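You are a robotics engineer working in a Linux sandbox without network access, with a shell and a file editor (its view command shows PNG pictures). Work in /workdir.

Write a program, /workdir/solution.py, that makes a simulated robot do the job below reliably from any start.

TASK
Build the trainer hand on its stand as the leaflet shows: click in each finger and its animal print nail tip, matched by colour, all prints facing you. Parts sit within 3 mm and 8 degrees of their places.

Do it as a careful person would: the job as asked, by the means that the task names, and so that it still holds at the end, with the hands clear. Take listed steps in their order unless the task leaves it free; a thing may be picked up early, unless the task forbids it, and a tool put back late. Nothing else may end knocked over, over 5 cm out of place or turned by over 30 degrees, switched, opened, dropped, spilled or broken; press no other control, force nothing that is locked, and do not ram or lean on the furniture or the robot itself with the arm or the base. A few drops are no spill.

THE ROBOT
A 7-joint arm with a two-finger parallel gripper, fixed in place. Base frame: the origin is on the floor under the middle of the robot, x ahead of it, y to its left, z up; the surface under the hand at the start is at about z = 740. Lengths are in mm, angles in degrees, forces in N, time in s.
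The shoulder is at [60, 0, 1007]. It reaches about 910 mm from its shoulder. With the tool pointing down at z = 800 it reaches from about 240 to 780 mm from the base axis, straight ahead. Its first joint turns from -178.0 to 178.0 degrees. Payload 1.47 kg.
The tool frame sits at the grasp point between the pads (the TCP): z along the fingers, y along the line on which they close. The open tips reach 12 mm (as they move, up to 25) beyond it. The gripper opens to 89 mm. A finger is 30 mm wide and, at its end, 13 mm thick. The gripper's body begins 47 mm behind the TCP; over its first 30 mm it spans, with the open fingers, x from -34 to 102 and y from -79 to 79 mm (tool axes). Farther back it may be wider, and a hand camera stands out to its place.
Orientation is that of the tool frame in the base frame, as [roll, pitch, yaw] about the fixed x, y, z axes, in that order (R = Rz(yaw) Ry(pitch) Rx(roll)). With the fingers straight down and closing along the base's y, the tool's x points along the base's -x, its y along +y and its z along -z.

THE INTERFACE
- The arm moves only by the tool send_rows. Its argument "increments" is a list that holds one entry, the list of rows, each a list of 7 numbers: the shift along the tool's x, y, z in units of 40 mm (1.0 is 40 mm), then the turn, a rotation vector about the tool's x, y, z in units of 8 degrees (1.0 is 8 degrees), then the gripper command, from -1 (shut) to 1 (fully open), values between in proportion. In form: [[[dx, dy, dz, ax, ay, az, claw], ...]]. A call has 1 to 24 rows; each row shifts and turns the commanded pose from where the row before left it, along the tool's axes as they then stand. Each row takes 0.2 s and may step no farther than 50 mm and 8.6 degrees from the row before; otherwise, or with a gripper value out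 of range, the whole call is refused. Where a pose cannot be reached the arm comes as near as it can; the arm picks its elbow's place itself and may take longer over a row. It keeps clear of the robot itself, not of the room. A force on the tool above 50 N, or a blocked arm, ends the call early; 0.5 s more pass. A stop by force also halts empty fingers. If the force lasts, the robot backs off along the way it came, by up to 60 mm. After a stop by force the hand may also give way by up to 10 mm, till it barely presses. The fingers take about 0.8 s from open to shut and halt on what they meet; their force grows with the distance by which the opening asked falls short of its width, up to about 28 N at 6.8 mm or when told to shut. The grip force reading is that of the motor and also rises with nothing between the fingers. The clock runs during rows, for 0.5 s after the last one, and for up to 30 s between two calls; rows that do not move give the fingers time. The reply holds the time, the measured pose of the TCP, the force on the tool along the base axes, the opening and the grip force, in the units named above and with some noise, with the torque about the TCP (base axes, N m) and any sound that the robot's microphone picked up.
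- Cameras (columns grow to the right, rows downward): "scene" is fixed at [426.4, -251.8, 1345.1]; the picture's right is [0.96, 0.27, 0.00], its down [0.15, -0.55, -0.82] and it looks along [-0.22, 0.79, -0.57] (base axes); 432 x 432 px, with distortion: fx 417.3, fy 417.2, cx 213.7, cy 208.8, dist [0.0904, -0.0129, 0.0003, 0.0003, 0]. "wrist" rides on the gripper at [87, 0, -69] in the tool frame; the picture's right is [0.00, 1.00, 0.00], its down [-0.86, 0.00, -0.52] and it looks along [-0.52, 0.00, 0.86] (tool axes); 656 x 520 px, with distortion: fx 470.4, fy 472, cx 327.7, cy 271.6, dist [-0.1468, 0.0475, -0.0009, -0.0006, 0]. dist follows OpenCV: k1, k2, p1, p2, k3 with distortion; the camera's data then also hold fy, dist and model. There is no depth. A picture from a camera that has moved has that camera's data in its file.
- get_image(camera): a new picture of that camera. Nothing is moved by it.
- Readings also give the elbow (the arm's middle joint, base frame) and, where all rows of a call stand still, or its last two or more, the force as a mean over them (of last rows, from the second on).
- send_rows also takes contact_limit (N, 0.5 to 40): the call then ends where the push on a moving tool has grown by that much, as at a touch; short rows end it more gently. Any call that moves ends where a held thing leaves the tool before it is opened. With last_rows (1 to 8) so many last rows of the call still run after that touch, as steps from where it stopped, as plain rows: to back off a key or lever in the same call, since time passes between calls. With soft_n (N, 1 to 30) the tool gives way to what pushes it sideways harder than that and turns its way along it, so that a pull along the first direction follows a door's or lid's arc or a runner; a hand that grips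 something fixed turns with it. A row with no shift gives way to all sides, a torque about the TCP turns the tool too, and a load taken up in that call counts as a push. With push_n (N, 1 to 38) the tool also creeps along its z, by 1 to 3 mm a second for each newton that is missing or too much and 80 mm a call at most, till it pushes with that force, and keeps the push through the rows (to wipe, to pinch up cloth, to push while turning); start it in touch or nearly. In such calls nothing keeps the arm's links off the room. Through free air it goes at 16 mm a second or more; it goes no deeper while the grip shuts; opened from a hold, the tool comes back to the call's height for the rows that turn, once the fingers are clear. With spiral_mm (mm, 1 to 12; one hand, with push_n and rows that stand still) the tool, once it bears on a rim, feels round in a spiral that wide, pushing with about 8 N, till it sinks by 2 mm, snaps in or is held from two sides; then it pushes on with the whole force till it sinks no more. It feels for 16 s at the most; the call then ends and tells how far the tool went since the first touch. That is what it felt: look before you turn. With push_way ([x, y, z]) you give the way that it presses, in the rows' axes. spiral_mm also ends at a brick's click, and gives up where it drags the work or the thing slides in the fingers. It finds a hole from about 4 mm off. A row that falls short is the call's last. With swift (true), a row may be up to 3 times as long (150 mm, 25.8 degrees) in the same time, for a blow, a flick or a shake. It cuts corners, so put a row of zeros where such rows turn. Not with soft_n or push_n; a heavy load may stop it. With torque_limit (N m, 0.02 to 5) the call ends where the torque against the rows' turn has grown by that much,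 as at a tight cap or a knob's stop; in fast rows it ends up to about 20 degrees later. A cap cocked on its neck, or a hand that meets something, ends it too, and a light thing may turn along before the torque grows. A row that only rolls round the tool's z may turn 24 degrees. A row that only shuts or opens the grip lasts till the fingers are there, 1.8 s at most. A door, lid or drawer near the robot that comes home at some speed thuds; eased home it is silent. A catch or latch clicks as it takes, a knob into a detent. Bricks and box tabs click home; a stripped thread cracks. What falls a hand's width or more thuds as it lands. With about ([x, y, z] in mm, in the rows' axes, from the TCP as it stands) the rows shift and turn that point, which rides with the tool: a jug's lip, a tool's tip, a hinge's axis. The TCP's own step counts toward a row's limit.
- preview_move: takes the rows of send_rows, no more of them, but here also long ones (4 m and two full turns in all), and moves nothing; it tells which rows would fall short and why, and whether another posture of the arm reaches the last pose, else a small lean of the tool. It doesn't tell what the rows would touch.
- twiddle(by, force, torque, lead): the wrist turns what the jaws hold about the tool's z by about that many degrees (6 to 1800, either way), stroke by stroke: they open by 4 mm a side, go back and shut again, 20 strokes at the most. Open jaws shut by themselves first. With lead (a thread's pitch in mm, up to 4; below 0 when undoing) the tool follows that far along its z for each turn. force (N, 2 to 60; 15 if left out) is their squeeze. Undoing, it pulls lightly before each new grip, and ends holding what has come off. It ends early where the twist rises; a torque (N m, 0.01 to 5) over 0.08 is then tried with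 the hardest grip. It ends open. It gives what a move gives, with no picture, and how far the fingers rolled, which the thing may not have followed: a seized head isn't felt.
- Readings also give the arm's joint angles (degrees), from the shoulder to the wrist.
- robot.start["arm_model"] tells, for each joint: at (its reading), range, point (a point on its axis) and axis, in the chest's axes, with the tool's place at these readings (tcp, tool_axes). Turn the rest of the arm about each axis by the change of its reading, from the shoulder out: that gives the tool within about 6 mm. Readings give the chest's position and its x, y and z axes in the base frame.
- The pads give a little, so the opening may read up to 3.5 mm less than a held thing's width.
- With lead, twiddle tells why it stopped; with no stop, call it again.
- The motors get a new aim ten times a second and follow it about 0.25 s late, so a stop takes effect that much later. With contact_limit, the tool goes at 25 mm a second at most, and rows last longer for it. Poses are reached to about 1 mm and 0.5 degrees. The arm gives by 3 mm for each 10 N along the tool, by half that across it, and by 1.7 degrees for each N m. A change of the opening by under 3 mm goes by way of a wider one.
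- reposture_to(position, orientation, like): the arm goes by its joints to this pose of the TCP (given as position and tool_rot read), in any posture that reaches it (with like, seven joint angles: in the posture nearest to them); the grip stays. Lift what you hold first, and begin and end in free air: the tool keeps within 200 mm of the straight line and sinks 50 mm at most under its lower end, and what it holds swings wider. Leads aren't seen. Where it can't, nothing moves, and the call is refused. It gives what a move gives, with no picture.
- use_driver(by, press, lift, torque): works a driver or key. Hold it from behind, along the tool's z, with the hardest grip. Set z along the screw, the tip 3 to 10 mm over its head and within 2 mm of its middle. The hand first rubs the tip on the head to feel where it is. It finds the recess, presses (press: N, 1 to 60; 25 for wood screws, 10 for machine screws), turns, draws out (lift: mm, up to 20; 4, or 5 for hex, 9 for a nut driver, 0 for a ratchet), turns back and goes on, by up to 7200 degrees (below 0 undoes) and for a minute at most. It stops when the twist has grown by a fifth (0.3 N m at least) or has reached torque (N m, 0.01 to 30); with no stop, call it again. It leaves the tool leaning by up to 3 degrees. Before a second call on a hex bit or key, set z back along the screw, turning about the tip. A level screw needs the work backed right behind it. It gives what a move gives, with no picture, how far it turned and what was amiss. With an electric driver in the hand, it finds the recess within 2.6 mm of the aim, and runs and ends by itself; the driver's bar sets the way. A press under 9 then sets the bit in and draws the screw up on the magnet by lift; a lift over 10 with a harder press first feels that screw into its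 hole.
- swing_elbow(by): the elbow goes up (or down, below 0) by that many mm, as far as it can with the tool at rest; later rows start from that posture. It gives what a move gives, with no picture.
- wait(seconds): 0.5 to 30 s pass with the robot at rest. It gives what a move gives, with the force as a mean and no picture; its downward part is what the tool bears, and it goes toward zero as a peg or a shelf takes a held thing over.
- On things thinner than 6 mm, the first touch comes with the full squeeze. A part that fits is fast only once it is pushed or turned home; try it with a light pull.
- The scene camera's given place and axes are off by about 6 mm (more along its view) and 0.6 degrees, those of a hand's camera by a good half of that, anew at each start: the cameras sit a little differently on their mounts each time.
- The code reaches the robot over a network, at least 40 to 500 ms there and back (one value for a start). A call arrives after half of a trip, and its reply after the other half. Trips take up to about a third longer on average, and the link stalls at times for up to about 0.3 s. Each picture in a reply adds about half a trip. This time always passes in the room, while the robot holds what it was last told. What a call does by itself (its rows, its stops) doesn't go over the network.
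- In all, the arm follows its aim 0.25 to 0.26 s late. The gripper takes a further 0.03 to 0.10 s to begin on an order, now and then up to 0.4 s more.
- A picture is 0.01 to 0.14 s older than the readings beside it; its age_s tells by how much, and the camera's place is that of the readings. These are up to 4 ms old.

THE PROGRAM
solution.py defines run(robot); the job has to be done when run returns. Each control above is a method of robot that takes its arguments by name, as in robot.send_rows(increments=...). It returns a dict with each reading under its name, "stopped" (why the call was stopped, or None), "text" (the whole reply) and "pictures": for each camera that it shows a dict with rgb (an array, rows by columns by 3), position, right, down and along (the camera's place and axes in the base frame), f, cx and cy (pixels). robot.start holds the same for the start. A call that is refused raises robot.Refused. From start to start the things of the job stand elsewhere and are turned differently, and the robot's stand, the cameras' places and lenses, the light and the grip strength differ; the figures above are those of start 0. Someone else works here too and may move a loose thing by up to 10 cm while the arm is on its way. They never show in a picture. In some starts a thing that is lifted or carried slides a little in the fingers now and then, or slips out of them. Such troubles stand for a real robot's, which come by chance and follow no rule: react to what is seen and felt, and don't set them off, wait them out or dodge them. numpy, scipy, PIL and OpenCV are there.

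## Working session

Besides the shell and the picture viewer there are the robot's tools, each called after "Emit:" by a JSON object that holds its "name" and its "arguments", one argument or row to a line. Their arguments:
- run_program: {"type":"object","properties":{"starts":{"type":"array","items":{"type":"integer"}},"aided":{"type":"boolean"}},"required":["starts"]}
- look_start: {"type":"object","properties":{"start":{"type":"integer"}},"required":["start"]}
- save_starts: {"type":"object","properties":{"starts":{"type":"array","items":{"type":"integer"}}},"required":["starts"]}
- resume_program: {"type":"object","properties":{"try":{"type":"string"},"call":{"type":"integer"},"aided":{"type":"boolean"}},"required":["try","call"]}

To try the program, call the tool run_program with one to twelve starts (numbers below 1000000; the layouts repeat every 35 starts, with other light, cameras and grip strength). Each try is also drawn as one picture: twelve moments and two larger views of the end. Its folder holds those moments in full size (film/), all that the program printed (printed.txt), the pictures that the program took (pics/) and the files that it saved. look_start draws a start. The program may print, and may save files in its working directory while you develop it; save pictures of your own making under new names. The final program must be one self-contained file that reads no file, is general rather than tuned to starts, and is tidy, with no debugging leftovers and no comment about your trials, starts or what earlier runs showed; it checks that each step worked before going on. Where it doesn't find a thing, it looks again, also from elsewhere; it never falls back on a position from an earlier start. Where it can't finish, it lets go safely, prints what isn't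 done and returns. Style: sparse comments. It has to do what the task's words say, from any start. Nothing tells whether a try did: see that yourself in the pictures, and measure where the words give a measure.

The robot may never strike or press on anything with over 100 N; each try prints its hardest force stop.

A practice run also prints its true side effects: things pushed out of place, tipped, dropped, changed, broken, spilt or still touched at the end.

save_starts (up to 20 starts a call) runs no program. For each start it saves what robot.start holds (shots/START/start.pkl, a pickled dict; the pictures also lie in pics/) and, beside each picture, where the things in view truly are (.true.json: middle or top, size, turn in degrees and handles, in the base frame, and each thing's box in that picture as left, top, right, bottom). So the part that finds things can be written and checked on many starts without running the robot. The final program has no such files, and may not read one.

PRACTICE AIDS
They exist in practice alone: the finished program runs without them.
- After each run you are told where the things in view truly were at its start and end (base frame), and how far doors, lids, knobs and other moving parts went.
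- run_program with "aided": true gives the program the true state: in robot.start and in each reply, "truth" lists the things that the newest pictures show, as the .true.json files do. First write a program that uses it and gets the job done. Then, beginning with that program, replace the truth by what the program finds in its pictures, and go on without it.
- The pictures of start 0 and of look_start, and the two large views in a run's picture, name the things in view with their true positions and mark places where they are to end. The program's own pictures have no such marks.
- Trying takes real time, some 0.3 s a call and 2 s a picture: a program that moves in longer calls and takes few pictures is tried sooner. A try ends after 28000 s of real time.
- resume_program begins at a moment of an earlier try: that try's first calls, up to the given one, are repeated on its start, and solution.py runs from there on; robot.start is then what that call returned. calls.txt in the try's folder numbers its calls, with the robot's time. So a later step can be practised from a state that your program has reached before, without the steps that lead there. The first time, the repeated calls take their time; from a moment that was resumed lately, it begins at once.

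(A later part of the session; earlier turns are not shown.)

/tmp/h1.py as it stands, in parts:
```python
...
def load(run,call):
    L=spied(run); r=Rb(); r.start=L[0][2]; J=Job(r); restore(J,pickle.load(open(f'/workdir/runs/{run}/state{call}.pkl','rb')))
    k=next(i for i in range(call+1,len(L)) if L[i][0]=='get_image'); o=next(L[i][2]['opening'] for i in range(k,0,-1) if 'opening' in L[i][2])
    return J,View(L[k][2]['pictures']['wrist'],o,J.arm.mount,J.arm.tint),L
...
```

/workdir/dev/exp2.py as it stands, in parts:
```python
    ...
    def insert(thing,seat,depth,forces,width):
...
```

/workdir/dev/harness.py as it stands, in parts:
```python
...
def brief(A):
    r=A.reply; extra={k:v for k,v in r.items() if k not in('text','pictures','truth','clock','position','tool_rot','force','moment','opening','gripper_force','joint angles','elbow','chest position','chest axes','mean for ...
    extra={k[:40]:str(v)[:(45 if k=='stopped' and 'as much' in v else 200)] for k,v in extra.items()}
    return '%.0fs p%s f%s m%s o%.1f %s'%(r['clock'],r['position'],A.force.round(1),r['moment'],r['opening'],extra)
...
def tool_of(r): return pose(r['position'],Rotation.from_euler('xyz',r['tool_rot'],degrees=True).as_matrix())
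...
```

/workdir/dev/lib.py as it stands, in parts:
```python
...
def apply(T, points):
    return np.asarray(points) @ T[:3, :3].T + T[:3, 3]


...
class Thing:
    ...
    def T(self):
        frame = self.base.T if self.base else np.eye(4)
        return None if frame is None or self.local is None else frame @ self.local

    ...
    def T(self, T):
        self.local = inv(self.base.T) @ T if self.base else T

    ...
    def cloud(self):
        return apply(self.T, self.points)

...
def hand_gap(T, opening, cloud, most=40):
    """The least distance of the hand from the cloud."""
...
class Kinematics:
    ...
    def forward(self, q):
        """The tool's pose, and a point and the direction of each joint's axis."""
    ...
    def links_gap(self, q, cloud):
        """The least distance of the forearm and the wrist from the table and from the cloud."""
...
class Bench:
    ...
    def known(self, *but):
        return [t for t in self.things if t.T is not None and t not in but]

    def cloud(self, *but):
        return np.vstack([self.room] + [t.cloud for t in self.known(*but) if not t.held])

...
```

Emit:
{"name": "run_program", "arguments": {
  "starts": [74,99,78,101,76]
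}}

```text
start 74: the program ran to its end; ended at 5839 s after 3991 calls; force stops 0; side effects: ph leopard is still touched; picture: runs/019_start74/film.png
truly, at the start (base frame, mm): hand stand middle [267.0, 500.0, 761.0], turned 68.0 degrees; trainer palm middle [154.0, 615.0, 802.0], turned 8.0 degrees; trainer thumb middle [306.0, 768.0, 750.0], turned 44.0 degrees; leopard nail tip middle [476.0, 331.0, 771.0], turned -56.0 degrees; trainer index finger middle [447.0, 622.0, 750.0], turned -152.0 degrees; zebra nail tip middle [417.0, 419.0, 771.0], turned -56.0 degrees; trainer middle finger middle [277.0, 677.0, 789.0], turned -42.0 degrees; tiger nail tip middle [496.0, 302.0, 771.0], turned -56.0 degrees; trainer ring finger middle [376.0, 587.0, 786.0], turned -42.0 degrees; snake nail tip middle [456.0, 361.0, 771.0], turned -56.0 degrees; trainer little finger middle [343.0, 703.0, 748.0], turned 7.0 degrees; cheetah nail tip middle [437.0, 390.0, 771.0], turned -56.0 degrees; finger holder middle [310.0, 647.0, 750.0], turned -42.0 degrees
truly, at the end (base frame, mm): hand stand middle [267.0, 500.0, 761.0], turned 141.0 degrees; leopard nail tip middle [412.0, 321.0, 866.0], turned -101.0 degrees; zebra nail tip middle [431.0, 424.0, 771.0], turned -101.0 degrees; tiger nail tip middle [405.0, 287.0, 771.0], turned -97.0 degrees; snake nail tip middle [418.0, 356.0, 771.0], turned -102.0 degrees; cheetah nail tip middle [425.0, 389.0, 771.0], turned -101.0 degrees; tip holder middle [419.0, 355.0, 750.0], turned -101.0 degrees; purple stacking jar middle [614.0, 204.0, 756.0], turned 135.0 degrees; tower lid middle [677.0, 281.0, 747.0], turned 135.0 degrees; finger holder middle [311.0, 651.0, 750.0], turned -43.0 degrees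; trainer hand leaflet middle [573.0, 711.0, 873.0], turned -45.0 degrees
Setback: a closer look shows no way to grip the thumb
REFUSED reposture_to it found no way there; nothing moved
Setback: the arm did not get there
Setback: the thumb is not where it was
Setback: the thumb is not where it was
Setback: the thumb is not where it was
Setback: the thumb is not where it was
Setback: the thumb is not where it was
Setback: the thumb is not where it was
Not fitted: palm, leopard nail tip, cheetah nail tip, zebra nail tip, snake nail tip, tiger nail tip

start 99: the program ran to its end; ended at 951 s after 538 calls; force stops 0; side effects: none; picture: runs/019_start99/film.png
truly, at the start (base frame, mm): hand stand middle [332.0, 462.0, 761.0], turned -49.0 degrees; trainer palm middle [207.0, 621.0, 802.0], turned -36.0 degrees; trainer thumb middle [392.0, 337.0, 749.0], turned -124.0 degrees; leopard nail tip middle [553.0, 302.0, 771.0], turned -32.0 degrees; trainer index finger middle [436.0, 519.0, 750.0], turned -92.0 degrees; zebra nail tip middle [464.0, 358.0, 771.0], turned -32.0 degrees; trainer middle finger middle [399.0, 645.0, 789.0], turned -45.0 degrees; tiger nail tip middle [583.0, 283.0, 771.0], turned -32.0 degrees; trainer ring finger middle [493.0, 551.0, 786.0], turned -45.0 degrees; snake nail tip middle [523.0, 320.0, 771.0], turned -32.0 degrees; trainer little finger middle [433.0, 696.0, 749.0], turned -12.0 degrees; cheetah nail tip middle [494.0, 339.0, 771.0], turned -32.0 degrees
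truly, at the end (base frame, mm): hand stand middle [332.0, 462.0, 761.0], turned -49.0 degrees; trainer palm middle [322.0, 473.0, 820.0], turned -46.0 degrees; trainer thumb middle [286.0, 509.0, 862.0], turned -49.0 degrees; leopard nail tip middle [552.0, 299.0, 771.0], turned -32.0 degrees; trainer index finger middle [308.0, 487.0, 905.0], turned -47.0 degrees; zebra nail tip middle [302.0, 486.0, 937.0], turned -47.0 degrees; trainer middle finger middle [324.0, 470.0, 912.0], turned -45.0 degrees; tiger nail tip middle [320.0, 467.0, 948.0], turned -43.0 degrees; trainer ring finger middle [340.0, 454.0, 906.0], turned -46.0 degrees; snake nail tip middle [338.0, 450.0, 939.0], turned -42.0 degrees; trainer little finger middle [358.0, 436.0, 895.0], turned -47.0 degrees; cheetah nail tip middle [357.0, 429.0, 920.0], turned -45.0 degrees; finger holder middle [430.0, 614.0, 750.0], turned -45.0 degrees; tip holder middle [522.0, 318.0, 750.0], turned -32.0 degrees
Setback: a closer look shows no way to grip the middle finger
Setback: the finger holder was not met where it was seen
Setback: the arm did not get there
Setback: the thumb slipped out
Setback: the thumb is not where it was
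Not fitted: thumb, leopard nail tip

start 78: the program ran to its end; ended at 1046 s after 642 calls; force stops 0; side effects: none; picture: runs/019_start78/film.png
truly, at the start (base frame, mm): hand stand middle [295.0, 373.0, 761.0], turned -46.0 degrees; trainer palm middle [229.0, 489.0, 802.0], turned 46.0 degrees; trainer thumb middle [145.0, 376.0, 750.0], turned 156.0 degrees; leopard nail tip middle [518.0, 302.0, 771.0], turned -62.0 degrees; trainer index finger middle [344.0, 466.0, 750.0], turned 61.0 degrees; zebra nail tip middle [468.0, 395.0, 771.0], turned -62.0 degrees; trainer middle finger middle [328.0, 574.0, 789.0], turned -45.0 degrees; tiger nail tip middle [535.0, 271.0, 771.0], turned -62.0 degrees; trainer ring finger middle [422.0, 480.0, 786.0], turned -45.0 degrees; snake nail tip middle [501.0, 333.0, 771.0], turned -62.0 degrees; trainer little finger middle [444.0, 559.0, 749.0], turned -87.0 degrees; cheetah nail tip middle [484.0, 364.0, 771.0], turned -62.0 degrees; finger holder middle [359.0, 543.0, 750.0], turned -45.0 degrees; tip holder middle [501.0, 333.0, 750.0], turned -62.0 degrees
truly, at the end (base frame, mm): hand stand middle [295.0, 373.0, 761.0], turned -46.0 degrees; trainer palm middle [284.0, 383.0, 820.0], turned -43.0 degrees; trainer thumb middle [246.0, 418.0, 861.0], turned -43.0 degrees; leopard nail tip middle [518.0, 302.0, 771.0], turned -62.0 degrees; trainer index finger middle [269.0, 397.0, 905.0], turned -42.0 degrees; zebra nail tip middle [468.0, 395.0, 771.0], turned -62.0 degrees; trainer middle finger middle [328.0, 574.0, 789.0], turned -45.0 degrees; tiger nail tip middle [535.0, 271.0, 771.0], turned -62.0 degrees; trainer ring finger middle [422.0, 480.0, 786.0], turned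 -45.0 degrees; snake nail tip middle [501.0, 333.0, 771.0], turned -62.0 degrees; trainer little finger middle [321.0, 348.0, 896.0], turned -46.0 degrees; cheetah nail tip middle [484.0, 364.0, 771.0], turned -62.0 degrees; finger holder middle [359.0, 543.0, 750.0], turned -45.0 degrees
Setback: the thumb did not go in
Setback: the thumb did not go in
Setback: the index finger slipped out
Setback: the finger holder was moved
Setback: no part of the kit is in sight
Setback: no part of the kit is in sight
Setback: no part of the kit is in sight
Setback: no part of the kit is in sight
Setback: no part of the kit is in sight
Setback: no part of the kit is in sight
Setback: no part of the kit is in sight
Setback: no part of the kit is in sight
Setback: no part of the kit is in sight
Setback: no part of the kit is in sight
Setback: no part of the kit is in sight
Setback: no part of the kit is in sight
Setback: no part of the kit is in sight
Setback: no part of the kit is in sight
Setback: no part of the kit is in sight
Setback: no part of the kit is in sight
Setback: no part of the kit is in sight
Setback: no part of the kit is in sight
Setback: no part of the kit is in sight
Setback: no part of the kit is in sight
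Setback: no part of the kit is in sight
Setback: no part of the kit is in sight
Setback: no part of the kit is in sight
Setback: no part of the kit is in sight
Setback: no part of the kit is in sight
Setback: no part of the kit is in sight
Setback: no part of the kit is in sight
Setback: no part of the kit is in sight
Setback: no part of the kit is in sight
Setback: no part of the kit is in sight
Setback: no part of the kit is in sight
Setback: no part of the kit is in sight
Setback: no part of the kit is in sight
Setback: no part of the kit is in sight
Setback: no part of the kit is in sight
Setback: no part of the kit is in sight
Not fitted: palm, little finger, ring finger, middle finger, leopard nail tip, cheetah nail tip, zebra nail tip, snake nail tip, tiger nail tip

start 101: the program ran to its end; ended at 879 s after 464 calls; force stops 0; side effects: none; picture: runs/019_start101/film.png
truly, at the start (base frame, mm): hand stand middle [120.0, 399.0, 761.0], turned -176.0 degrees; trainer palm middle [149.0, 600.0, 802.0], turned 58.0 degrees; trainer thumb middle [210.0, 495.0, 750.0], turned 52.0 degrees; leopard nail tip middle [295.0, 193.0, 771.0], turned -48.0 degrees; trainer index finger middle [391.0, 551.0, 750.0], turned -122.0 degrees; zebra nail tip middle [224.0, 271.0, 771.0], turned -48.0 degrees; trainer middle finger middle [312.0, 584.0, 789.0], turned -54.0 degrees; tiger nail tip middle [319.0, 167.0, 771.0], turned -48.0 degrees; trainer ring finger middle [390.0, 477.0, 786.0], turned -54.0 degrees; snake nail tip middle [271.0, 219.0, 771.0], turned -48.0 degrees; trainer little finger middle [292.0, 390.0, 749.0], turned 39.0 degrees; cheetah nail tip middle [248.0, 245.0, 771.0], turned -48.0 degrees; tip holder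 middle [272.0, 219.0, 750.0], turned -48.0 degrees; finger holder middle [338.0, 548.0, 750.0], turned -54.0 degrees; purple stacking jar middle [578.0, 98.0, 756.0], turned 135.0 degrees; tower lid middle [642.0, 175.0, 747.0], turned 135.0 degrees
truly, at the end (base frame, mm): hand stand middle [120.0, 399.0, 761.0], turned 151.0 degrees; trainer palm middle [107.0, 405.0, 820.0], turned -26.0 degrees; trainer thumb middle [61.0, 427.0, 861.0], turned -20.0 degrees; leopard nail tip middle [54.0, 425.0, 886.0], turned -25.0 degrees; trainer index finger middle [89.0, 414.0, 905.0], turned -26.0 degrees; zebra nail tip middle [84.0, 411.0, 937.0], turned -28.0 degrees; trainer middle finger middle [110.0, 403.0, 912.0], turned -27.0 degrees; tiger nail tip middle [107.0, 400.0, 948.0], turned -24.0 degrees; trainer ring finger middle [130.0, 393.0, 906.0], turned -26.0 degrees; snake nail tip middle [129.0, 389.0, 939.0], turned -26.0 degrees; trainer little finger middle [153.0, 382.0, 895.0], turned -26.0 degrees; cheetah nail tip middle [154.0, 376.0, 920.0], turned -29.0 degrees; tip holder middle [270.0, 217.0, 750.0], turned -48.0 degrees
Setback: the thumb did not go in
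Setback: the thumb did not go in
Setback: the palm is not where it was
Setback: the little finger slipped out
The hand is built.

start 76: the program ran to its end; ended at 4214 s after 2250 calls; force stops 0; side effects: ph tiger on the floor; picture: runs/019_start76/film.png
truly, at the start (base frame, mm): hand stand middle [249.0, 513.0, 761.0], turned 126.0 degrees; trainer palm middle [131.0, 650.0, 802.0], turned 116.0 degrees; trainer thumb middle [319.0, 575.0, 753.0], turned 103.0 degrees; leopard nail tip middle [407.0, 290.0, 771.0], turned -67.0 degrees; trainer index finger middle [390.0, 660.0, 750.0], turned -153.0 degrees; zebra nail tip middle [366.0, 387.0, 771.0], turned -67.0 degrees; trainer middle finger middle [292.0, 680.0, 789.0], turned -45.0 degrees; tiger nail tip middle [421.0, 258.0, 771.0], turned -67.0 degrees; trainer ring finger middle [387.0, 586.0, 786.0], turned -45.0 degrees; snake nail tip middle [393.0, 323.0, 771.0], turned -67.0 degrees; trainer little finger middle [327.0, 646.0, 778.0], turned -45.0 degrees; cheetah nail tip middle [379.0, 355.0, 771.0], turned -67.0 degrees; tip holder middle [393.0, 323.0, 750.0], turned -67.0 degrees; finger holder middle [324.0, 649.0, 750.0], turned -45.0 degrees
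truly, at the end (base frame, mm): hand stand middle [251.0, 513.0, 761.0], turned 142.0 degrees; trainer palm middle [239.0, 521.0, 820.0], turned -34.0 degrees; trainer thumb middle [196.0, 550.0, 861.0], turned -34.0 degrees; leopard nail tip middle [189.0, 549.0, 886.0], turned -35.0 degrees; trainer index finger middle [222.0, 533.0, 905.0], turned -33.0 degrees; zebra nail tip middle [437.0, 484.0, 742.0], turned -168.0 degrees; trainer middle finger middle [242.0, 519.0, 912.0], turned -32.0 degrees; trainer ring finger middle [261.0, 506.0, 906.0], turned -33.0 degrees; snake nail tip middle [361.0, 327.0, 771.0], turned 107.0 degrees; trainer little finger middle [281.0, 492.0, 895.0], turned -35.0 degrees; cheetah nail tip middle [349.0, 360.0, 771.0], turned -71.0 degrees; tip holder middle [360.0, 327.0, 750.0], turned -71.0 degrees; finger holder middle [322.0, 650.0, 750.0], turned -45.0 degrees; trainer hand leaflet middle [492.0, 816.0, 873.0], turned -55.0 degrees; purple stacking jar middle [614.0, 204.0, 756.0], turned 135.0 degrees
Setback: a closer look shows no way to grip the thumb
Setback: the little finger is not where it was
Setback: the cheetah nail tip slipped out
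Setback: the cheetah nail tip is not where it was
Setback: the cheetah nail tip is not where it was
Setback: the cheetah nail tip is not where it was
Setback: the cheetah nail tip is not where it was
Setback: the cheetah nail tip is not where it was
Setback: the cheetah nail tip is not where it was
Setback: the cheetah nail tip is not where it was
Setback: the cheetah nail tip is not where it was
Setback: the cheetah nail tip is not where it was
Setback: the cheetah nail tip is not where it was
Setback: the jaws met something on their way to the zebra nail tip
Setback: the zebra nail tip did not go in
Setback: the zebra nail tip did not go in
Setback: the zebra nail tip did not go in
Setback: the zebra nail tip did not go in
Setback: the zebra nail tip did not go in
Setback: the zebra nail tip slipped out
Setback: the jaws met something on their way to the snake nail tip
Setback: the jaws met something on their way to the snake nail tip
Setback: the jaws met something on their way to the snake nail tip
Setback: the snake nail tip is not where it was
Setback: the snake nail tip is not where it was
Setback: the snake nail tip is not where it was
Setback: the snake nail tip is not where it was
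Setback: the snake nail tip slipped out
Setback: the arm did not get there
Setback: the snake nail tip did not go in
Setback: the arm did not get there
Setback: the snake nail tip did not go in
Setback: the snake nail tip did not go in
Setback: the snake nail tip did not go in
Setback: the arm did not get there
Setback: the snake nail tip did not go in
Setback: the snake nail tip did not go in
Setback: the snake nail tip did not go in
Setback: the snake nail tip was put down where the arm was
Setback: the tiger nail tip slipped out
Setback: the tiger nail tip slipped out
Setback: the tiger nail tip did not go in
Setback: the tiger nail tip did not go in
Setback: the tiger nail tip slipped out
Not fitted: palm, cheetah nail tip, zebra nail tip, snake nail tip, tiger nail tip
```

```bash
cd /workdir; cat > /tmp/lg <<'E'
#!/bin/bash
# lg run from to : compact log (routine lines dropped unless ALL=1)
grep -n "" /workdir/runs/$1/out.txt | sed -n "${2:-1},${3:-99999}p" | { if [ -z "$ALL" ]; then grep -v -E "see#[0-9]+ .* 0\.[6-9][0-9] d\[-?[01]\.[0-9] -?[01]\.[0-9] -?[01]\.[0-9]\] r\[-?[0-3]\.[0-9] -?[0-3]\.[0-9] -?[0-4]\.[0-9]\]|contact_limit': 3\} dz-?[01]\.[0-9] .*\{\}$|'push_n': 1\}"; else cat; fi; } | sed -E "s/ f\[[^]]*\] m\[[^]]*\]//; s/'stopped': 'stopped in row ([0-9]+): (.{0,16})[^']*'?/stop\1 \2/; s/\{'contact_limit': ([0-9.]+)\}/cl\1/; s/ +/ /g; s/ nail tip/N/g; s/ finger//g; s/-0\.0([] ])/0\1/g; s/([[ ])0\.0([] ])/\10\2/g; s/^([0-9]+): +[^A-Z!]/ \x01&/; s/^ \x01[0-9]+: +/ /; s/['(){}]//g; s/ \]/]/g" | cut -c1-${W:-140}
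E
/tmp/lg 019_start74 1 150
```

```text
1:SURVEY @0s call 0
 locate stand [267 501 761], 56, [-0.00 -0.00 1.00], None
 locate holder [310 649 750], -42, [0.00 -0.00 1.00], None
 locate tip holder [458 362 750], -56, [-0.00 -0.00 1.00], None
 locate palm [155 616 802], 8, [0.00 0.00 1.00], None
 locate thumb [307 769 750], 43, [0.01 1.00 -0.09], None
 locate middle [278 678 790], -41, [-0.01 0.01 1.00], finger holder
 locate ring [377 589 787], -42, [-0.00 0.01 1.00], finger holder
 locate little [344 703 749], 13, [0.04 1.00 -0.04], None
 locate index [448 624 750], -153, [0.08 1.00 -0.06], None
 locate leopardN [477 332 771], -56, [-0.00 -0.00 1.00], tip holder
 locate tigerN [497 303 771], -59, [0.00 -0.00 1.00], tip holder
 locate snakeN [458 361 771], -56, [-0.00 0.00 1.00], tip holder
 locate cheetahN [438 390 771], -56, [-0.00 0.00 1.00], tip holder
 locate zebraN [418 419 771], -56, [-0.00 -0.00 1.00], tip holder
 shut_in [thumb] 12s
 plan thumb [table t56 w19 c0.0, finger holder t30 w18 c0.0] 2.0s
20:TAKE thumb @52s call 16
 plan thumb [] 0.6s
23: !! TROUBLE a closer look shows no way to grip the thumb 65s p[316.1, 750.9, 816.2] o39.1 
 shut_in [thumb] 9s
 plan thumb [] 0.8s
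 plan thumb [] 1.2s
 plan thumb [] 0.8s
 plan thumb [] 1.2s
 plan thumb [table t63 w23 c0.3, finger holder t30 w18 c0.0] 3.9s
 plan middle [finger holder t15 w11 c1.5] 0.2s
31:TAKE middle @70s call 21
 plan middle [finger holder t15 w11 c1.5] 0.2s
  dz0.2 96s p[284.2, 676.1, 845.0] o10.4 
36:PLACE middle holder @97s call 32
 cl3 dz11.8 110s p[252.3, 706.3, 855.1] o10.4 stop4 the force on the
 push_n: 8 dz-10.2 112s p[252.7, 707.2, 844.9] o10.4 
 shut_in [] 3s
 plan palm [stand t0 w24 c0.0] 0.1s
46:TAKE palm @117s call 46
 plan palm [stand t0 w24 c0.0] 0.1s
  dz0.2 139s p[168.7, 616.7, 858.1] o25.1 
51:PLACE palm stand @141s call 60
 cl3 dz3.6 158s p[267.1, 499.9, 876.0] o25.1 stop10 the force on the
57:FACE_FRONT @162s call 74
58:TAKE palm @162s call 74
  dz0.3 177s p[267.6, 501.2, 875.9] o25.3 
 plan thumb [table t63 w23 c0.3, finger holder t30 w18 c0.0, palm t0 w11 c0.0] 0.7s
64:TAKE thumb @187s call 89
 plan thumb [table t63 w23 c0.3, finger holder t30 w18 c0.0, palm t0 w11 c0.0] 0.9s
  dz0.6 208s p[299.5, 775.8, 771.6] o20.5 
69:PLACE thumb @210s call 103
 see#15 thumb 0.73 d[-2.9 -0.6 2.0] r[0.3 -3.1 -1.6] held
 see#16 thumb 0.87 d[0.7 -0.7 1.6] r[0 0.5 -5.7] 
 plan thumb [finger holder t33 w18 c0.0, palm t0 w11 c0.0] 0.7s
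76:TAKE thumb @235s call 119
 plan thumb [finger holder t32 w18 c0.0, palm t0 w11 c0.0] 0.7s
  dz0.6 252s p[88.2, 549.4, 766.9] o16.9 
81:PLACE thumb holder @254s call 130
 cl3 dz14.0 276s p[271.2, 660.0, 814.8] o16.9 stop3 the force on the
 push_n: 8, spiral_mm: 3 dz-11.3 294s p[271.7, 663.7, 803.5] o16.9 the tool went since the first touch: [-0.2, 3.0, -0.2]
 see#20 thumb 0.87 d[3.0 0.4 1.0] r[1.1 -0.3 -0.2] 
 plan thumb [palm t0 w11 c0.2] 0.3s
90:TAKE thumb @300s call 147
 see#21 thumb 0.93 d[-0.7 -0.1 -0.1] r[-1.1 0.2 6.8] 
 plan thumb [palm t0 w11 c0.0] 0.2s
  dz-0.4 320s p[286.3, 672.1, 819.1] o11.0 
95:PLACE thumb palm @322s call 159
 see#22 thumb 0.52 d[-1.7 0 4.3] r[-1.1 -7.6 0] held
98:PLACE thumb palm @328s call 162
 cl3 dz9.6 344s p[214.6, 543.5, 914.2] o11.0 stop6 the force on the
 push_n: 8 dz-2.6 346s p[213.9, 544.8, 911.6] o11.0 
 push_n: 14 dz-10.3 348s p[215.2, 544.3, 901.3] o11.0 
 cl1.6 dz-4.2 351s p[215.9, 543.1, 903.6] o11.0 stop3 the force on the
 see#26 thumb 0.78 d[0.6 -0.4 0] r[0.1 -0.1 5.5] 
 plan index [table t105 w21 c0.3, finger holder t35 w18 c0.0, palm t0 w11 c0.0] 2.3s
109:TAKE index @356s call 179
 plan index [table t104 w21 c0.3, palm t28 w18 c0.0] 0.6s
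  dz0.0 380s p[453.7, 609.3, 769.6] o19.2 
114:PLACE index @382s call 191
115: !! TROUBLE the arm did not get there 384s p[435.3, 585.3, 894.0] o19.2 
116:PLACE index @388s call 194
 see#28 index 0.42 d[0.3 0.3 -0.2] r[0.2 0.1 0.1] held
 cl3 dz1.5 406s p[497.9, 193.0, 769.7] o19.2 stop2 the force on the
 plan index [finger holder t31 w18 c0.0, palm t0 w11 c0.0] 1.2s
122:TAKE index @410s call 207
 plan index [palm t28 w18 c0.0] 0.4s
  dz-0.1 431s p[519.1, 147.1, 766.2] o16.7 
127:PLACE index palm @433s call 222
 plan index [palm t0 w11 c0.0] 0.4s
134:TAKE index @457s call 236
 plan index [palm t0 w11 c0.0] 0.4s
  dz-0.5 478s p[239.0, 525.3, 953.0] o11.0 
 cl3 dz2.0 479s p[239.5, 525.5, 952.9] o11.0 stop1 the force on the
 push_n: 14 dz-1.0 481s p[239.0, 527.3, 951.9] o11.0 heard: snap
 plan little [table t67 w20 c0.3, palm t29 w18 c0.0] 0.7s
145:TAKE little @486s call 255
 see#37 little 0.87 d[-0.9 0 -0.5] r[11.4 0.2 37.6] 
 plan little [table t77 w20 c0.3, palm t50 w18 c0.0] 0.9s
  dz-0.2 509s p[343.3, 706.8, 770.7] o18.4 
150:PLACE little @511s call 268
```

```bash
cd /workdir; /tmp/lg 019_start74 150 300 | grep -v "^ plan" | head -90; grep -c "" runs/019_start74/out.txt; grep -E "^(TAKE|PLACE|SURV|PUT|CHECK)" runs/019_start74/out.txt | sed 's/ @.*//' | sort | uniq -c | sort -rn | head -8
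```

```text
150:PLACE little @511s call 268
 see#38 little 0.57 d[0.4 -0.4 -0.7] r[1.0 -1.0 1.2] held
 cl3 dz2.1 531s p[112.2, 538.9, 770.9] o18.4 stop2 the force on the
156:TAKE little @535s call 282
  dz-0.1 556s p[83.8, 543.3, 769.4] o17.2 
161:PLACE little palm @558s call 297
168:TAKE little @581s call 312
  dz-0.1 601s p[301.7, 476.6, 936.7] o10.6 
 cl3 dz2.0 602s p[302.7, 476.3, 935.3] o10.6 stop2 the force on the, heard: snap
177:TAKE ring @606s call 327
 see#47 ring 0.93 d[1.3 2.2 -0.1] r[-0.2 0.1 0.5] 
  dz-0.1 622s p[379.6, 591.7, 835.2] o10.9 
182:PLACE ring palm @624s call 339
 cl3 dz1.4 638s p[280.2, 493.5, 954.5] o10.9 stop6 the force on the, heard: snap
189:TAKE middle @642s call 352
  dz-0.1 656s p[252.8, 709.8, 843.1] o10.6 
194:PLACE middle palm @658s call 362
 see#53 palm 0.59 d[-0.1 0 -0.1] r[0 -0.4 -1.3] 
 cl3 dz0.9 675s p[264.1, 505.1, 965.1] o10.6 stop6 the force on the, heard: snap
201:TAKE leopardN @678s call 374
  dz0.6 700s p[476.9, 331.6, 805.0] o2.7 
206:PLACE leopardN thumb @702s call 388
 see#56 thumb 0.00 d[0.1 0 0] r[0 0.2 0] 
208: !! TROUBLE the thumb is not where it was 709s p[209.1, 539.5, 952.4] o2.7 
209:SURVEY leopardN @712s call 393
 see#56 stand 0.48 d[0.6 1.0 0] r[0 0 1.2] 
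 see#56 holder 0.86 d[1.4 2.8 0.6] r[0.3 0 0.4] 
 locate palm [256 509 819], -38, [0.00 0.00 1.00], stand
214:PLACE leopardN thumb @729s call 404
 see#57 thumb 0.00 d[0 0.0 0] r[-0.2 0 0] 
216: !! TROUBLE the thumb is not where it was 736s p[208.9, 539.7, 951.1] o2.7 
217:SURVEY leopardN @740s call 409
 see#57 stand 0.58 d[-0.1 0 -0.3] r[0 0 0.0] 
 locate palm False
 see#58 stand 0.40 d[-0.6 0.7 0] r[0 0.0 -0.6] 
223:PLACE leopardN tip holder @791s call 423
 cl3 dz2.2 806s p[476.0, 331.4, 805.1] o2.7 stop4 the force on the
 shut_in [] 0s
230:SURVEY @809s call 433
 see#60 stand 0.51 d[0.7 -0.7 0.1] r[0 0 -0.2] 
 locate palm False
 see#61 stand 0.47 d[-0.4 0.6 0.3] r[0 0 0.2] 
 shut_in [] 0s
238:SURVEY @862s call 449
 see#61 stand 0.48 d[0.3 -0.5 -0.2] r[0 0 0] 
 locate palm [256 509 819], -38, [-0.00 -0.00 1.00], stand
244:TAKE leopardN @876s call 460
  dz0.2 898s p[475.2, 330.7, 804.7] o2.7 
249:PLACE leopardN thumb @900s call 473
 see#63 thumb 0.00 d[-0.1 0 0] r[0.1 -0.2 0] 
251: !! TROUBLE the thumb is not where it was 907s p[211.8, 537.4, 949.2] o2.7 
252:SURVEY leopardN @910s call 478
 see#63 stand 0.57 d[0.3 0 -0.1] r[0 0 -1.0] 
 locate palm [256 509 818], -38, [-0.00 0.00 1.00], stand
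257:PLACE leopardN thumb @927s call 489
 see#64 thumb 0.00 d[0 0.0 0] r[0 0 0] 
259: !! TROUBLE the thumb is not where it was 962s p[211.6, 539.8, 949.7] o2.7 
260:SURVEY leopardN @966s call 494
 see#64 stand 0.50 d[-0.1 0.1 0] r[0 0 0.9] 
 locate palm False
 see#65 stand 0.40 d[-0.6 0.6 0] r[0 0.0 -0.2] 
266:PLACE leopardN tip holder @1017s call 508
 cl3 dz1.6 1032s p[475.7, 330.7, 804.6] o2.7 stop4 the force on the
 shut_in [] 0s
273:SURVEY @1035s call 518
 see#67 stand 0.49 d[0.6 -0.6 -0.1] r[0 0 0.4] 
 locate palm [256 509 819], -38, [0.00 0.00 1.00], stand
279:TAKE leopardN @1053s call 531
  dz0.3 1071s p[475.9, 331.4, 804.8] o3.0 
284:PLACE leopardN thumb @1073s call 541
 see#69 thumb 0.00 d[0.1 0 0] r[-0.1 0.2 0] 
286: !! TROUBLE the thumb is not where it was 1080s p[210.1, 539.0, 953.4] o3.0 
287:SURVEY leopardN @1083s call 546
 see#69 stand 0.58 d[0 0.0 0.1] r[0 0 -1.1] 
 locate palm False
 see#70 stand 0.41 d[-1.0 0.7 -0.1] r[0 0 -0.1] 
293:PLACE leopardN tip holder @1135s call 560
 cl3 dz2.4 1154s p[476.3, 330.5, 805.0] o2.7 stop4 the force on the
 shut_in [] 0s
300:SURVEY @1157s call 574
2002
    154 TAKE leopard nail tip
    153 PLACE leopard nail tip tip holder
      7 SURVEY 
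      6 SURVEY leopard nail tip
      6 PLACE leopard nail tip thumb
      4 TAKE thumb
      3 TAKE little finger
      3 TAKE index finger
```

```bash
cd /workdir; /tmp/lg 019_start99 | grep -v -E "^ plan|^ locate .*N|^  dz" | sed -n '11,125p'
```

```text
44:PLACE little @110s call 46
 see#8 little 0.72 d[-3.2 0.6 2.1] r[-0.2 3.0 1.0] held
 cl3 dz1.6 129s p[198.6, 505.5, 771.2] o17.5 stop2 the force on the
 shut_in [] 5s
52:TAKE palm @132s call 60
57:PLACE palm stand @161s call 75
 cl3 dz3.4 171s p[331.6, 462.5, 875.8] o25.2 stop10 the force on the
65:TAKE index @175s call 83
 see#14 index 0.89 d[-0.2 -0.8 -1.5] r[-0.6 -0.2 11.1] 
70:PLACE index @198s call 96
 cl3 dz0.4 210s p[499.1, 200.6, 766.0] o18.0 stop2 the force on the
77:TAKE index @213s call 106
82:PLACE index palm @230s call 116
90:TAKE index @250s call 128
 see#24 index 0.90 d[-0.8 0.8 -0.2] r[0.5 0.1 -7.4] 
 cl3 dz2.2 275s p[309.8, 494.5, 953.1] o10.7 
 cl3 dz5.3 276s p[309.8, 494.4, 952.2] o10.7 stop2 the force on the, heard: snap
104:TAKE little @280s call 146
109:PLACE little palm @297s call 156
117:TAKE little @317s call 167
 cl3 dz1.7 336s p[361.6, 432.0, 935.3] o10.8 heard: snap
127:TAKE ring @340s call 182
132:PLACE ring palm @352s call 189
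 cl3 dz2.1 365s p[341.7, 453.9, 955.4] o10.5 stop6 the force on the, heard: snap
140:TAKE middle @368s call 201
145:PLACE middle palm @382s call 209
 see#38 middle 0.51 d[-1.4 -0.7 0.6] r[-0.7 -0.6 0] held
153:TAKE middle @400s call 219
 see#41 palm 0.56 d[0.6 -0.8 -0.2] r[0.2 -1.3 0.1] 
 see#45 palm 0.58 d[0.1 -0.7 -0.2] r[-0.3 -1.4 0.1] 
166: !! TROUBLE a closer look shows no way to grip the middle 426s p[326.0, 473.3, 1009.4] o30.8 
169:TAKE middle @430s call 232
 see#50 middle 0.81 d[-0.1 -2.0 0.3] r[0.9 2.2 -1.2] 
 cl3 dz2.1 446s p[326.3, 474.8, 964.3] o10.6 stop2 the force on the, heard: snap
178:TAKE thumb @449s call 243
 see#52 thumb 0.75 d[-0.2 -1.1 -0.5] r[1.2 0 -5.9] 
183:PLACE thumb @464s call 250
 see#53 thumb 0.64 d[-3.0 -0.5 -0.8] r[-1.7 -1.5 1.1] held
 cl3 dz1.3 481s p[173.4, 538.5, 766.1] o18.2 stop2 the force on the
189:TAKE thumb @485s call 263
194:PLACE thumb holder @510s call 277
 see#57 holder 0.90 d[0.8 2.0 -1.1] r[-0.4 0 -0.1] 
 cl3 dz11.1 523s p[494.4, 529.4, 830.4] o16.8 the wrist leant on something, up to 26 N: 
 cl3 dz34.7 532s p[504.1, 532.7, 835.0] o16.8 stop5 the arm was bloc, the wrist leant on something, up to 58 N: , hardest press of base, tru
201: !! TROUBLE the holder was not met where it was seen 532s p[504.1, 532.7, 835.0] o16.8 stop5 the arm was bloc, the wrist leant on someth
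202:SURVEY thumb @534s call 291
207:PLACE thumb @553s call 303
 cl3 dz0.5 569s p[180.2, 583.8, 773.0] o16.8 hardest press of base, trunk or arm so f: 48 N, stops so far: 3
 cl3 dz0.5 576s p[179.5, 582.8, 767.0] o16.8 stop2 the force on the, hardest press of base, trunk or arm so f: 48 N, stops so far: 3
213:TAKE thumb @580s call 316
 cl3 dz0.5 589s p[181.1, 584.1, 767.8] o37.7 hardest press of base, trunk or arm so f: 48 N, stops so far: 3
218:PLACE thumb holder @594s call 324
 see#61 thumb 0.76 d[0 0.1 0] r[-0.9 0.3 6.4] held
221:PLACE thumb @603s call 329
222: !! TROUBLE the arm did not get there 603s p[491.4, 527.9, 841.1] o17.0 hardest press of base, trunk or arm so f: 48 N, stops so far: 3
223:PLACE thumb @612s call 331
224: !! TROUBLE the thumb slipped out 622s p[272.9, 603.5, 791.8] o0.0 hardest press of base, trunk or arm so f: 48 N, stops so far: 3
226:SURVEY @624s call 337
233:TAKE thumb @641s call 350
 cl3 dz-0.8 663s p[293.5, 634.9, 771.3] o40.1 hardest press of base, trunk or arm so f: 48 N, stops so far: 3
238:PLACE thumb palm @671s call 364
 see#65 palm 0.51 d[-2.3 0.1 1.0] r[1.7 -0.4 2.1] 
241:PLACE thumb palm @679s call 368
 see#67 palm 0.50 d[0 -0.1 -0.2] r[0 0.0 -0.1] 
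 cl3 dz-0.1 684s p[257.5, 516.6, 892.9] o18.3 hardest press of base, trunk or arm so f: 48 N, stops so far: 3
 cl3 dz8.5 687s p[257.6, 517.0, 888.5] o18.3 stop4 the force on the, hardest press of base, trunk or arm so f: 48 N, stops so far: 3
 cl8 dz-0.9 688s p[256.9, 515.3, 879.1] o18.3 hardest press of base, trunk or arm so f: 48 N, stops so far: 3
 see#68 thumb 0.67 d[2.7 -0.4 0.9] r[-2.5 0.5 -2.2] 
249:TAKE thumb @692s call 377
 see#69 palm 0.34 d[1.6 0.7 0.1] r[-1.8 0.7 -1.1] 
 see#70 thumb 0.00 d[-0.8 -0.3 0] r[2.5 -1.0 0] 
252: !! TROUBLE the thumb is not where it was 702s p[281.2, 519.7, 949.2] o31.1 hardest press of base, trunk or arm so f: 48 N, stops so far
253:SURVEY @705s call 384
 see#70 palm 0.54 d[0.4 -1.0 -0.8] r[0.1 -0.4 2.7] 
 locate thumb False
260:SURVEY @720s call 396
 see#70 palm 0.50 d[0.3 0 0.3] r[-0.1 0.3 -0.4] 
 locate thumb False
267:SURVEY @740s call 407
 locate thumb False
274:SURVEY @761s call 418
 see#70 palm 0.56 d[0.2 0.3 0] r[0 0 -0.4] 
 locate thumb False
281:SURVEY @781s call 429
 see#70 palm 0.52 d[-0.1 0.1 0.2] r[-0.2 0.1 0.4] 
 locate thumb False
288:TAKE cheetahN @801s call 440
 cl3 dz-1.0 822s p[492.6, 338.8, 803.2] o23.2 hardest press of base, trunk or arm so f: 48 N, stops so far: 3
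293:PLACE cheetahN little @828s call 453
 cl3 dz0.0 833s p[357.2, 429.4, 964.8] o3.0 hardest press of base, trunk or arm so f: 48 N, stops so far: 3
 cl3 dz5.2 837s p[357.3, 429.2, 957.0] o3.0 stop4 the force on the, hardest press of base, trunk or arm so f: 48 N, stops so far: 3
 push_n: 8 dz-4.9 839s p[358.5, 429.9, 952.1] o3.0 heard: snap, hardest press of base, trunk or arm so f: 48 N, stops so far: 3
300:TAKE zebraN @844s call 464
 see#73 zebraN 0.87 d[-0.2 -2.2 0.2] r[0.3 -0.4 0.9] 
 cl3 dz-1.3 851s p[463.7, 356.4, 803.3] o22.8 hardest press of base, trunk or arm so f: 48 N, stops so far: 3
305:PLACE zebraN index @856s call 472
 cl3 dz-0.1 863s p[302.1, 486.2, 982.0] o2.8 hardest press of base, trunk or arm so f: 48 N, stops so far: 3
 cl3 dz4.7 865s p[302.9, 486.5, 973.8] o2.8 stop4 the force on the, hardest press of base, trunk or arm so f: 48 N, stops so far: 3
 push_n: 8 dz-4.6 868s p[302.1, 488.4, 969.2] o2.8 heard: snap, hardest press of base, trunk or arm so f: 48 N, stops so far: 3
312:TAKE snakeN @872s call 482
 see#75 snakeN 0.76 d[-1.2 -2.7 0] r[0.4 0.1 -0.4] 
 cl3 dz0.7 883s p[526.9, 316.2, 805.0] o22.6 hardest press of base, trunk or arm so f: 48 N, stops so far: 3
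317:PLACE snakeN ring @891s call 495
 cl3 dz-0.1 899s p[340.7, 446.2, 984.2] o3.2 hardest press of base, trunk or arm so f: 48 N, stops so far: 3
 cl3 dz3.4 906s p[341.8, 446.5, 974.7] o3.2 stop4 the force on the, hardest press of base, trunk or arm so f: 48 N, stops so far: 3
 push_n: 14 dz-4.7 907s p[342.9, 447.4, 970.0] o3.2 heard: snap, hardest press of base, trunk or arm so f: 48 N, stops so far: 3
324:TAKE tigerN @912s call 511
 see#77 tigerN 0.92 d[-1.4 -3.0 0.1] r[0.1 0 -1.3] 
 cl3 dz-0.5 920s p[581.2, 282.0, 803.8] o24.1 hardest press of base, trunk or arm so f: 48 N, stops so far: 3
329:PLACE tigerN middle @927s call 521
 cl3 dz-0.1 933s p[318.7, 467.1, 993.3] o2.8 hardest press of base, trunk or arm so f: 48 N, stops so far: 3
 cl3 dz5.0 936s p[319.5, 467.6, 985.4] o2.8 stop4 the force on the, hardest press of base, trunk or arm so f: 48 N, stops so far: 3
 push_n: 8 dz-5.5 938s p[319.7, 468.1, 979.9] o2.8 heard: snap, hardest press of base, trunk or arm so f: 48 N, stops so far: 3
335:CHECK_HAND @943s call 533
 see#79 palm 0.55 d[0.7 -0.7 -0.3] r[0 -0.2 -0.7] 
```

```bash
cd /workdir; sed -i "s/ and not k.startswith('stopped in')/ and not k.startswith('stopped in') and not k.startswith('hardest') and not k.startswith('stops so')/" dev/harness.py; sed -i 's/| sed -E "s\/ f/| sed -E "s\/,? ?.hardest press.*\/\/; s\/ f/' /tmp/lg; sed -n '194,201p' runs/019_start99/out.txt | cut -c1-520; cd dev; cat > /tmp/h3.py <<'E'
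import sys; sys.path.insert(0,'/tmp')
from h1 import *
J,v,L=load('019_start99',277); B,K=J.bench,J.arm.kin
for i in range(278,292):
    n,kw,r=L[i]
    if 'joint angles' not in r: continue
    q=np.radians(r['joint angles']); T=tool_of(r)
    print(i,n,r['position'],r['joint angles'],'elbow',r['elbow'],'gap %.0f'%K.links_gap(q,B.cloud()),'hand %.0f'%hand_gap(T,17,B.cloud()),T[:3,2].round(2))
q=np.radians(L[287][2]['joint angles']); T=tool_of(L[287][2]); 
for t in B.known():
    if not t.held: print(t.name,round(K.links_gap(q,t.cloud)),round(hand_gap(T,17,t.cloud,200)),apply(inv(T),t.cloud[t.cloud[:,2].argmax()]).round())
print(K.forward(q)[1])
E
/tmp/py /tmp/h3.py
```

```text
PLACE thumb finger holder @510s call 277
   see#56 thumb 0.77 d[0.1 -0.3 0.4] r[0.5 0.8 3.0] held
   see#57 finger holder 0.90 d[0.8 2.0 -1.1] r[-0.4 -0.0 -0.1] 
      {'contact_limit': 3} dz11.1 523s p[494.4, 529.4, 830.4] f[ 0.2 -0.1 -0.2] m[0.01, 0.01, -0.01] o16.8 {'the wrist leant on something, up to 26 N': ''}
      {} dz13.9 526s p[497.5, 529.6, 832.2] f[0.6 0.6 1.6] m[-0.02, 0.04, -0.03] o16.8 {'stopped': 'stopped in row 3: the arm was blocked (hand on something outside); the commanded pose is now the measured one', 'the wrist leant on something, up to 43 N': '', 'stops so far': '1'}
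      {} dz13.1 529s p[497.6, 529.7, 831.4] f[-0.2  0.1  0.1] m[-0.01, -0.01, 0.02] o16.8 {'stopped': 'stopped in row 3: the arm was blocked (hand on something outside); the commanded pose is now the measured one', 'the wrist leant on something, up to 47 N': '', 'hardest press of base, trunk or arm so f': '40 N', 'stops so far': '2'}
      {'contact_limit': 3} dz34.7 532s p[504.1, 532.7, 835.0] f[-0.7  0.4  1.3] m[-0.01, -0.01, -0.01] o16.8 {'stopped': 'stopped in row 5: the arm was blocked (hand on something outside); the commanded pose is now the measured one', 'the wrist leant on something, up to 58 N': '', 'hardest press of base, trunk or arm so f': '48 N', 'stops so far': '3'}
  !! TROUBLE the finger holder was not met where it was seen 532s p[504.1, 532.7, 835.0] f[-0.7  0.4  1.3] m[-0.01, -0.01, -0.01] o16.8 {'stopped': 'stopped in row 5: the arm was blocked (hand on something outside); the commanded pose is now the measured one', 'the wrist leant on something, up to 58 N': '', 'hardest press of base, trunk or arm so f': '48 N', 'stops so far': '3'}
278 send_rows [164.1, 540.2, 1010.7] [109.7, 25.7, -9.9, 92.9, -55.2, 90.1, 121.6] elbow [10.3, 166.9, 1248.9] gap 38 hand 40 [ 0.89 -0.11 -0.44]
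279 reposture_to [275.1, 554.6, 934.2] [80.7, 21.4, -5.5, 98.1, -24.3, 56.9, 145.5] elbow [89.5, 154.1, 1260.6] gap 100 hand 40 [ 0.39  0.   -0.92]
280 reposture_to [488.0, 527.7, 1011.4] [50.1, 17.5, 0.5, 102.4, 6.9, 24.5, 169.2] elbow [148.8, 105.2, 1271.4] gap 100 hand 40 [ 0.33  0.49 -0.81]
281 send_rows [487.9, 527.0, 842.0] [51.1, 33.2, 2.0, 108.8, 22.0, 2.3, 154.7] elbow [185.6, 159.4, 1222.9] gap 16 hand 24 [ 0.33  0.48 -0.81]
283 send_rows [494.4, 529.4, 830.4] [52.6, 35.8, 0.8, 107.7, 23.6, -1.0, 156.8] elbow [190.6, 167.3, 1213.2] gap -0 hand 20 [ 0.36  0.49 -0.8 ]
284 send_rows [495.2, 529.6, 830.5] [52.5, 35.9, 0.9, 107.7, 23.7, -1.1, 156.7] elbow [190.6, 167.3, 1213.2] gap -1 hand 20 [ 0.37  0.49 -0.79]
285 send_rows [497.5, 529.6, 832.2] [52.7, 35.9, 0.6, 107.6, 24.3, -1.6, 156.5] elbow [189.1, 171.3, 1213.2] gap -0 hand 22 [ 0.37  0.49 -0.79]
286 send_rows [495.7, 530.1, 830.3] [53.4, 36.0, -0.1, 107.3, 24.5, -0.7, 156.7] elbow [191.9, 173.6, 1211.1] gap -1 hand 21 [ 0.37  0.48 -0.8 ]
287 send_rows [497.6, 529.7, 831.4] [52.4, 36.0, 1.0, 107.4, 24.9, -1.4, 155.6] elbow [191.5, 172.7, 1214.0] gap -1 hand 22 [ 0.37  0.49 -0.79]
288 send_rows [496.1, 529.8, 830.4] [53.9, 36.1, -0.5, 107.2, 25.2, -0.7, 156.2] elbow [184.4, 171.7, 1215.2] gap -2 hand 21 [ 0.37  0.48 -0.8 ]
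289 send_rows [504.1, 532.7, 835.0] [52.8, 36.6, 0.4, 106.4, 25.8, -2.0, 155.3] elbow [190.9, 173.8, 1210.6] gap -3 hand 26 [ 0.39  0.49 -0.78]
290 send_rows [502.3, 532.5, 862.6] [55.6, 33.0, -3.0, 106.9, 25.7, 1.7, 156.4] elbow [179.1, 166.1, 1225.1] gap 18 hand 32 [ 0.38  0.49 -0.78]
291 send_rows [501.3, 532.5, 881.1] [57.5, 30.8, -5.4, 107.0, 25.3, 4.2, 157.4] elbow [169.7, 162.8, 1232.5] gap 34 hand 27 [ 0.38  0.49 -0.78]
stand 100 60 [151.  94. -52.]
finger holder 100 43 [ -4. 212.  97.]
tip holder 100 70 [ 170. -234.  -43.]
palm 42 29 [  94.   94. -134.]
middle finger 14 40 [  46.  104. -190.]
ring finger 1 22 [  54.   81. -185.]
little finger -1 28 [  71.   52. -174.]
index finger 41 65 [  49.  130. -177.]
leopard nail tip 100 162 [ 142. -181.  -57.]
tiger nail tip 100 189 [ 140. -216.  -55.]
snake nail tip 100 130 [ 145. -146.  -59.]
cheetah nail tip 100 98 [ 148. -111.  -61.]
zebra nail tip 100 69 [151. -76. -63.]
[[  60.      0.2  1007.1 ]
 [  60.      0.2  1007.1 ]
 [ 165.08  136.62 1244.18]
 [ 190.24  170.85 1213.26]
 [ 347.9   385.63  984.52]
 [ 347.9   385.63  984.52]
 [ 442.19  457.1   950.17]]
```

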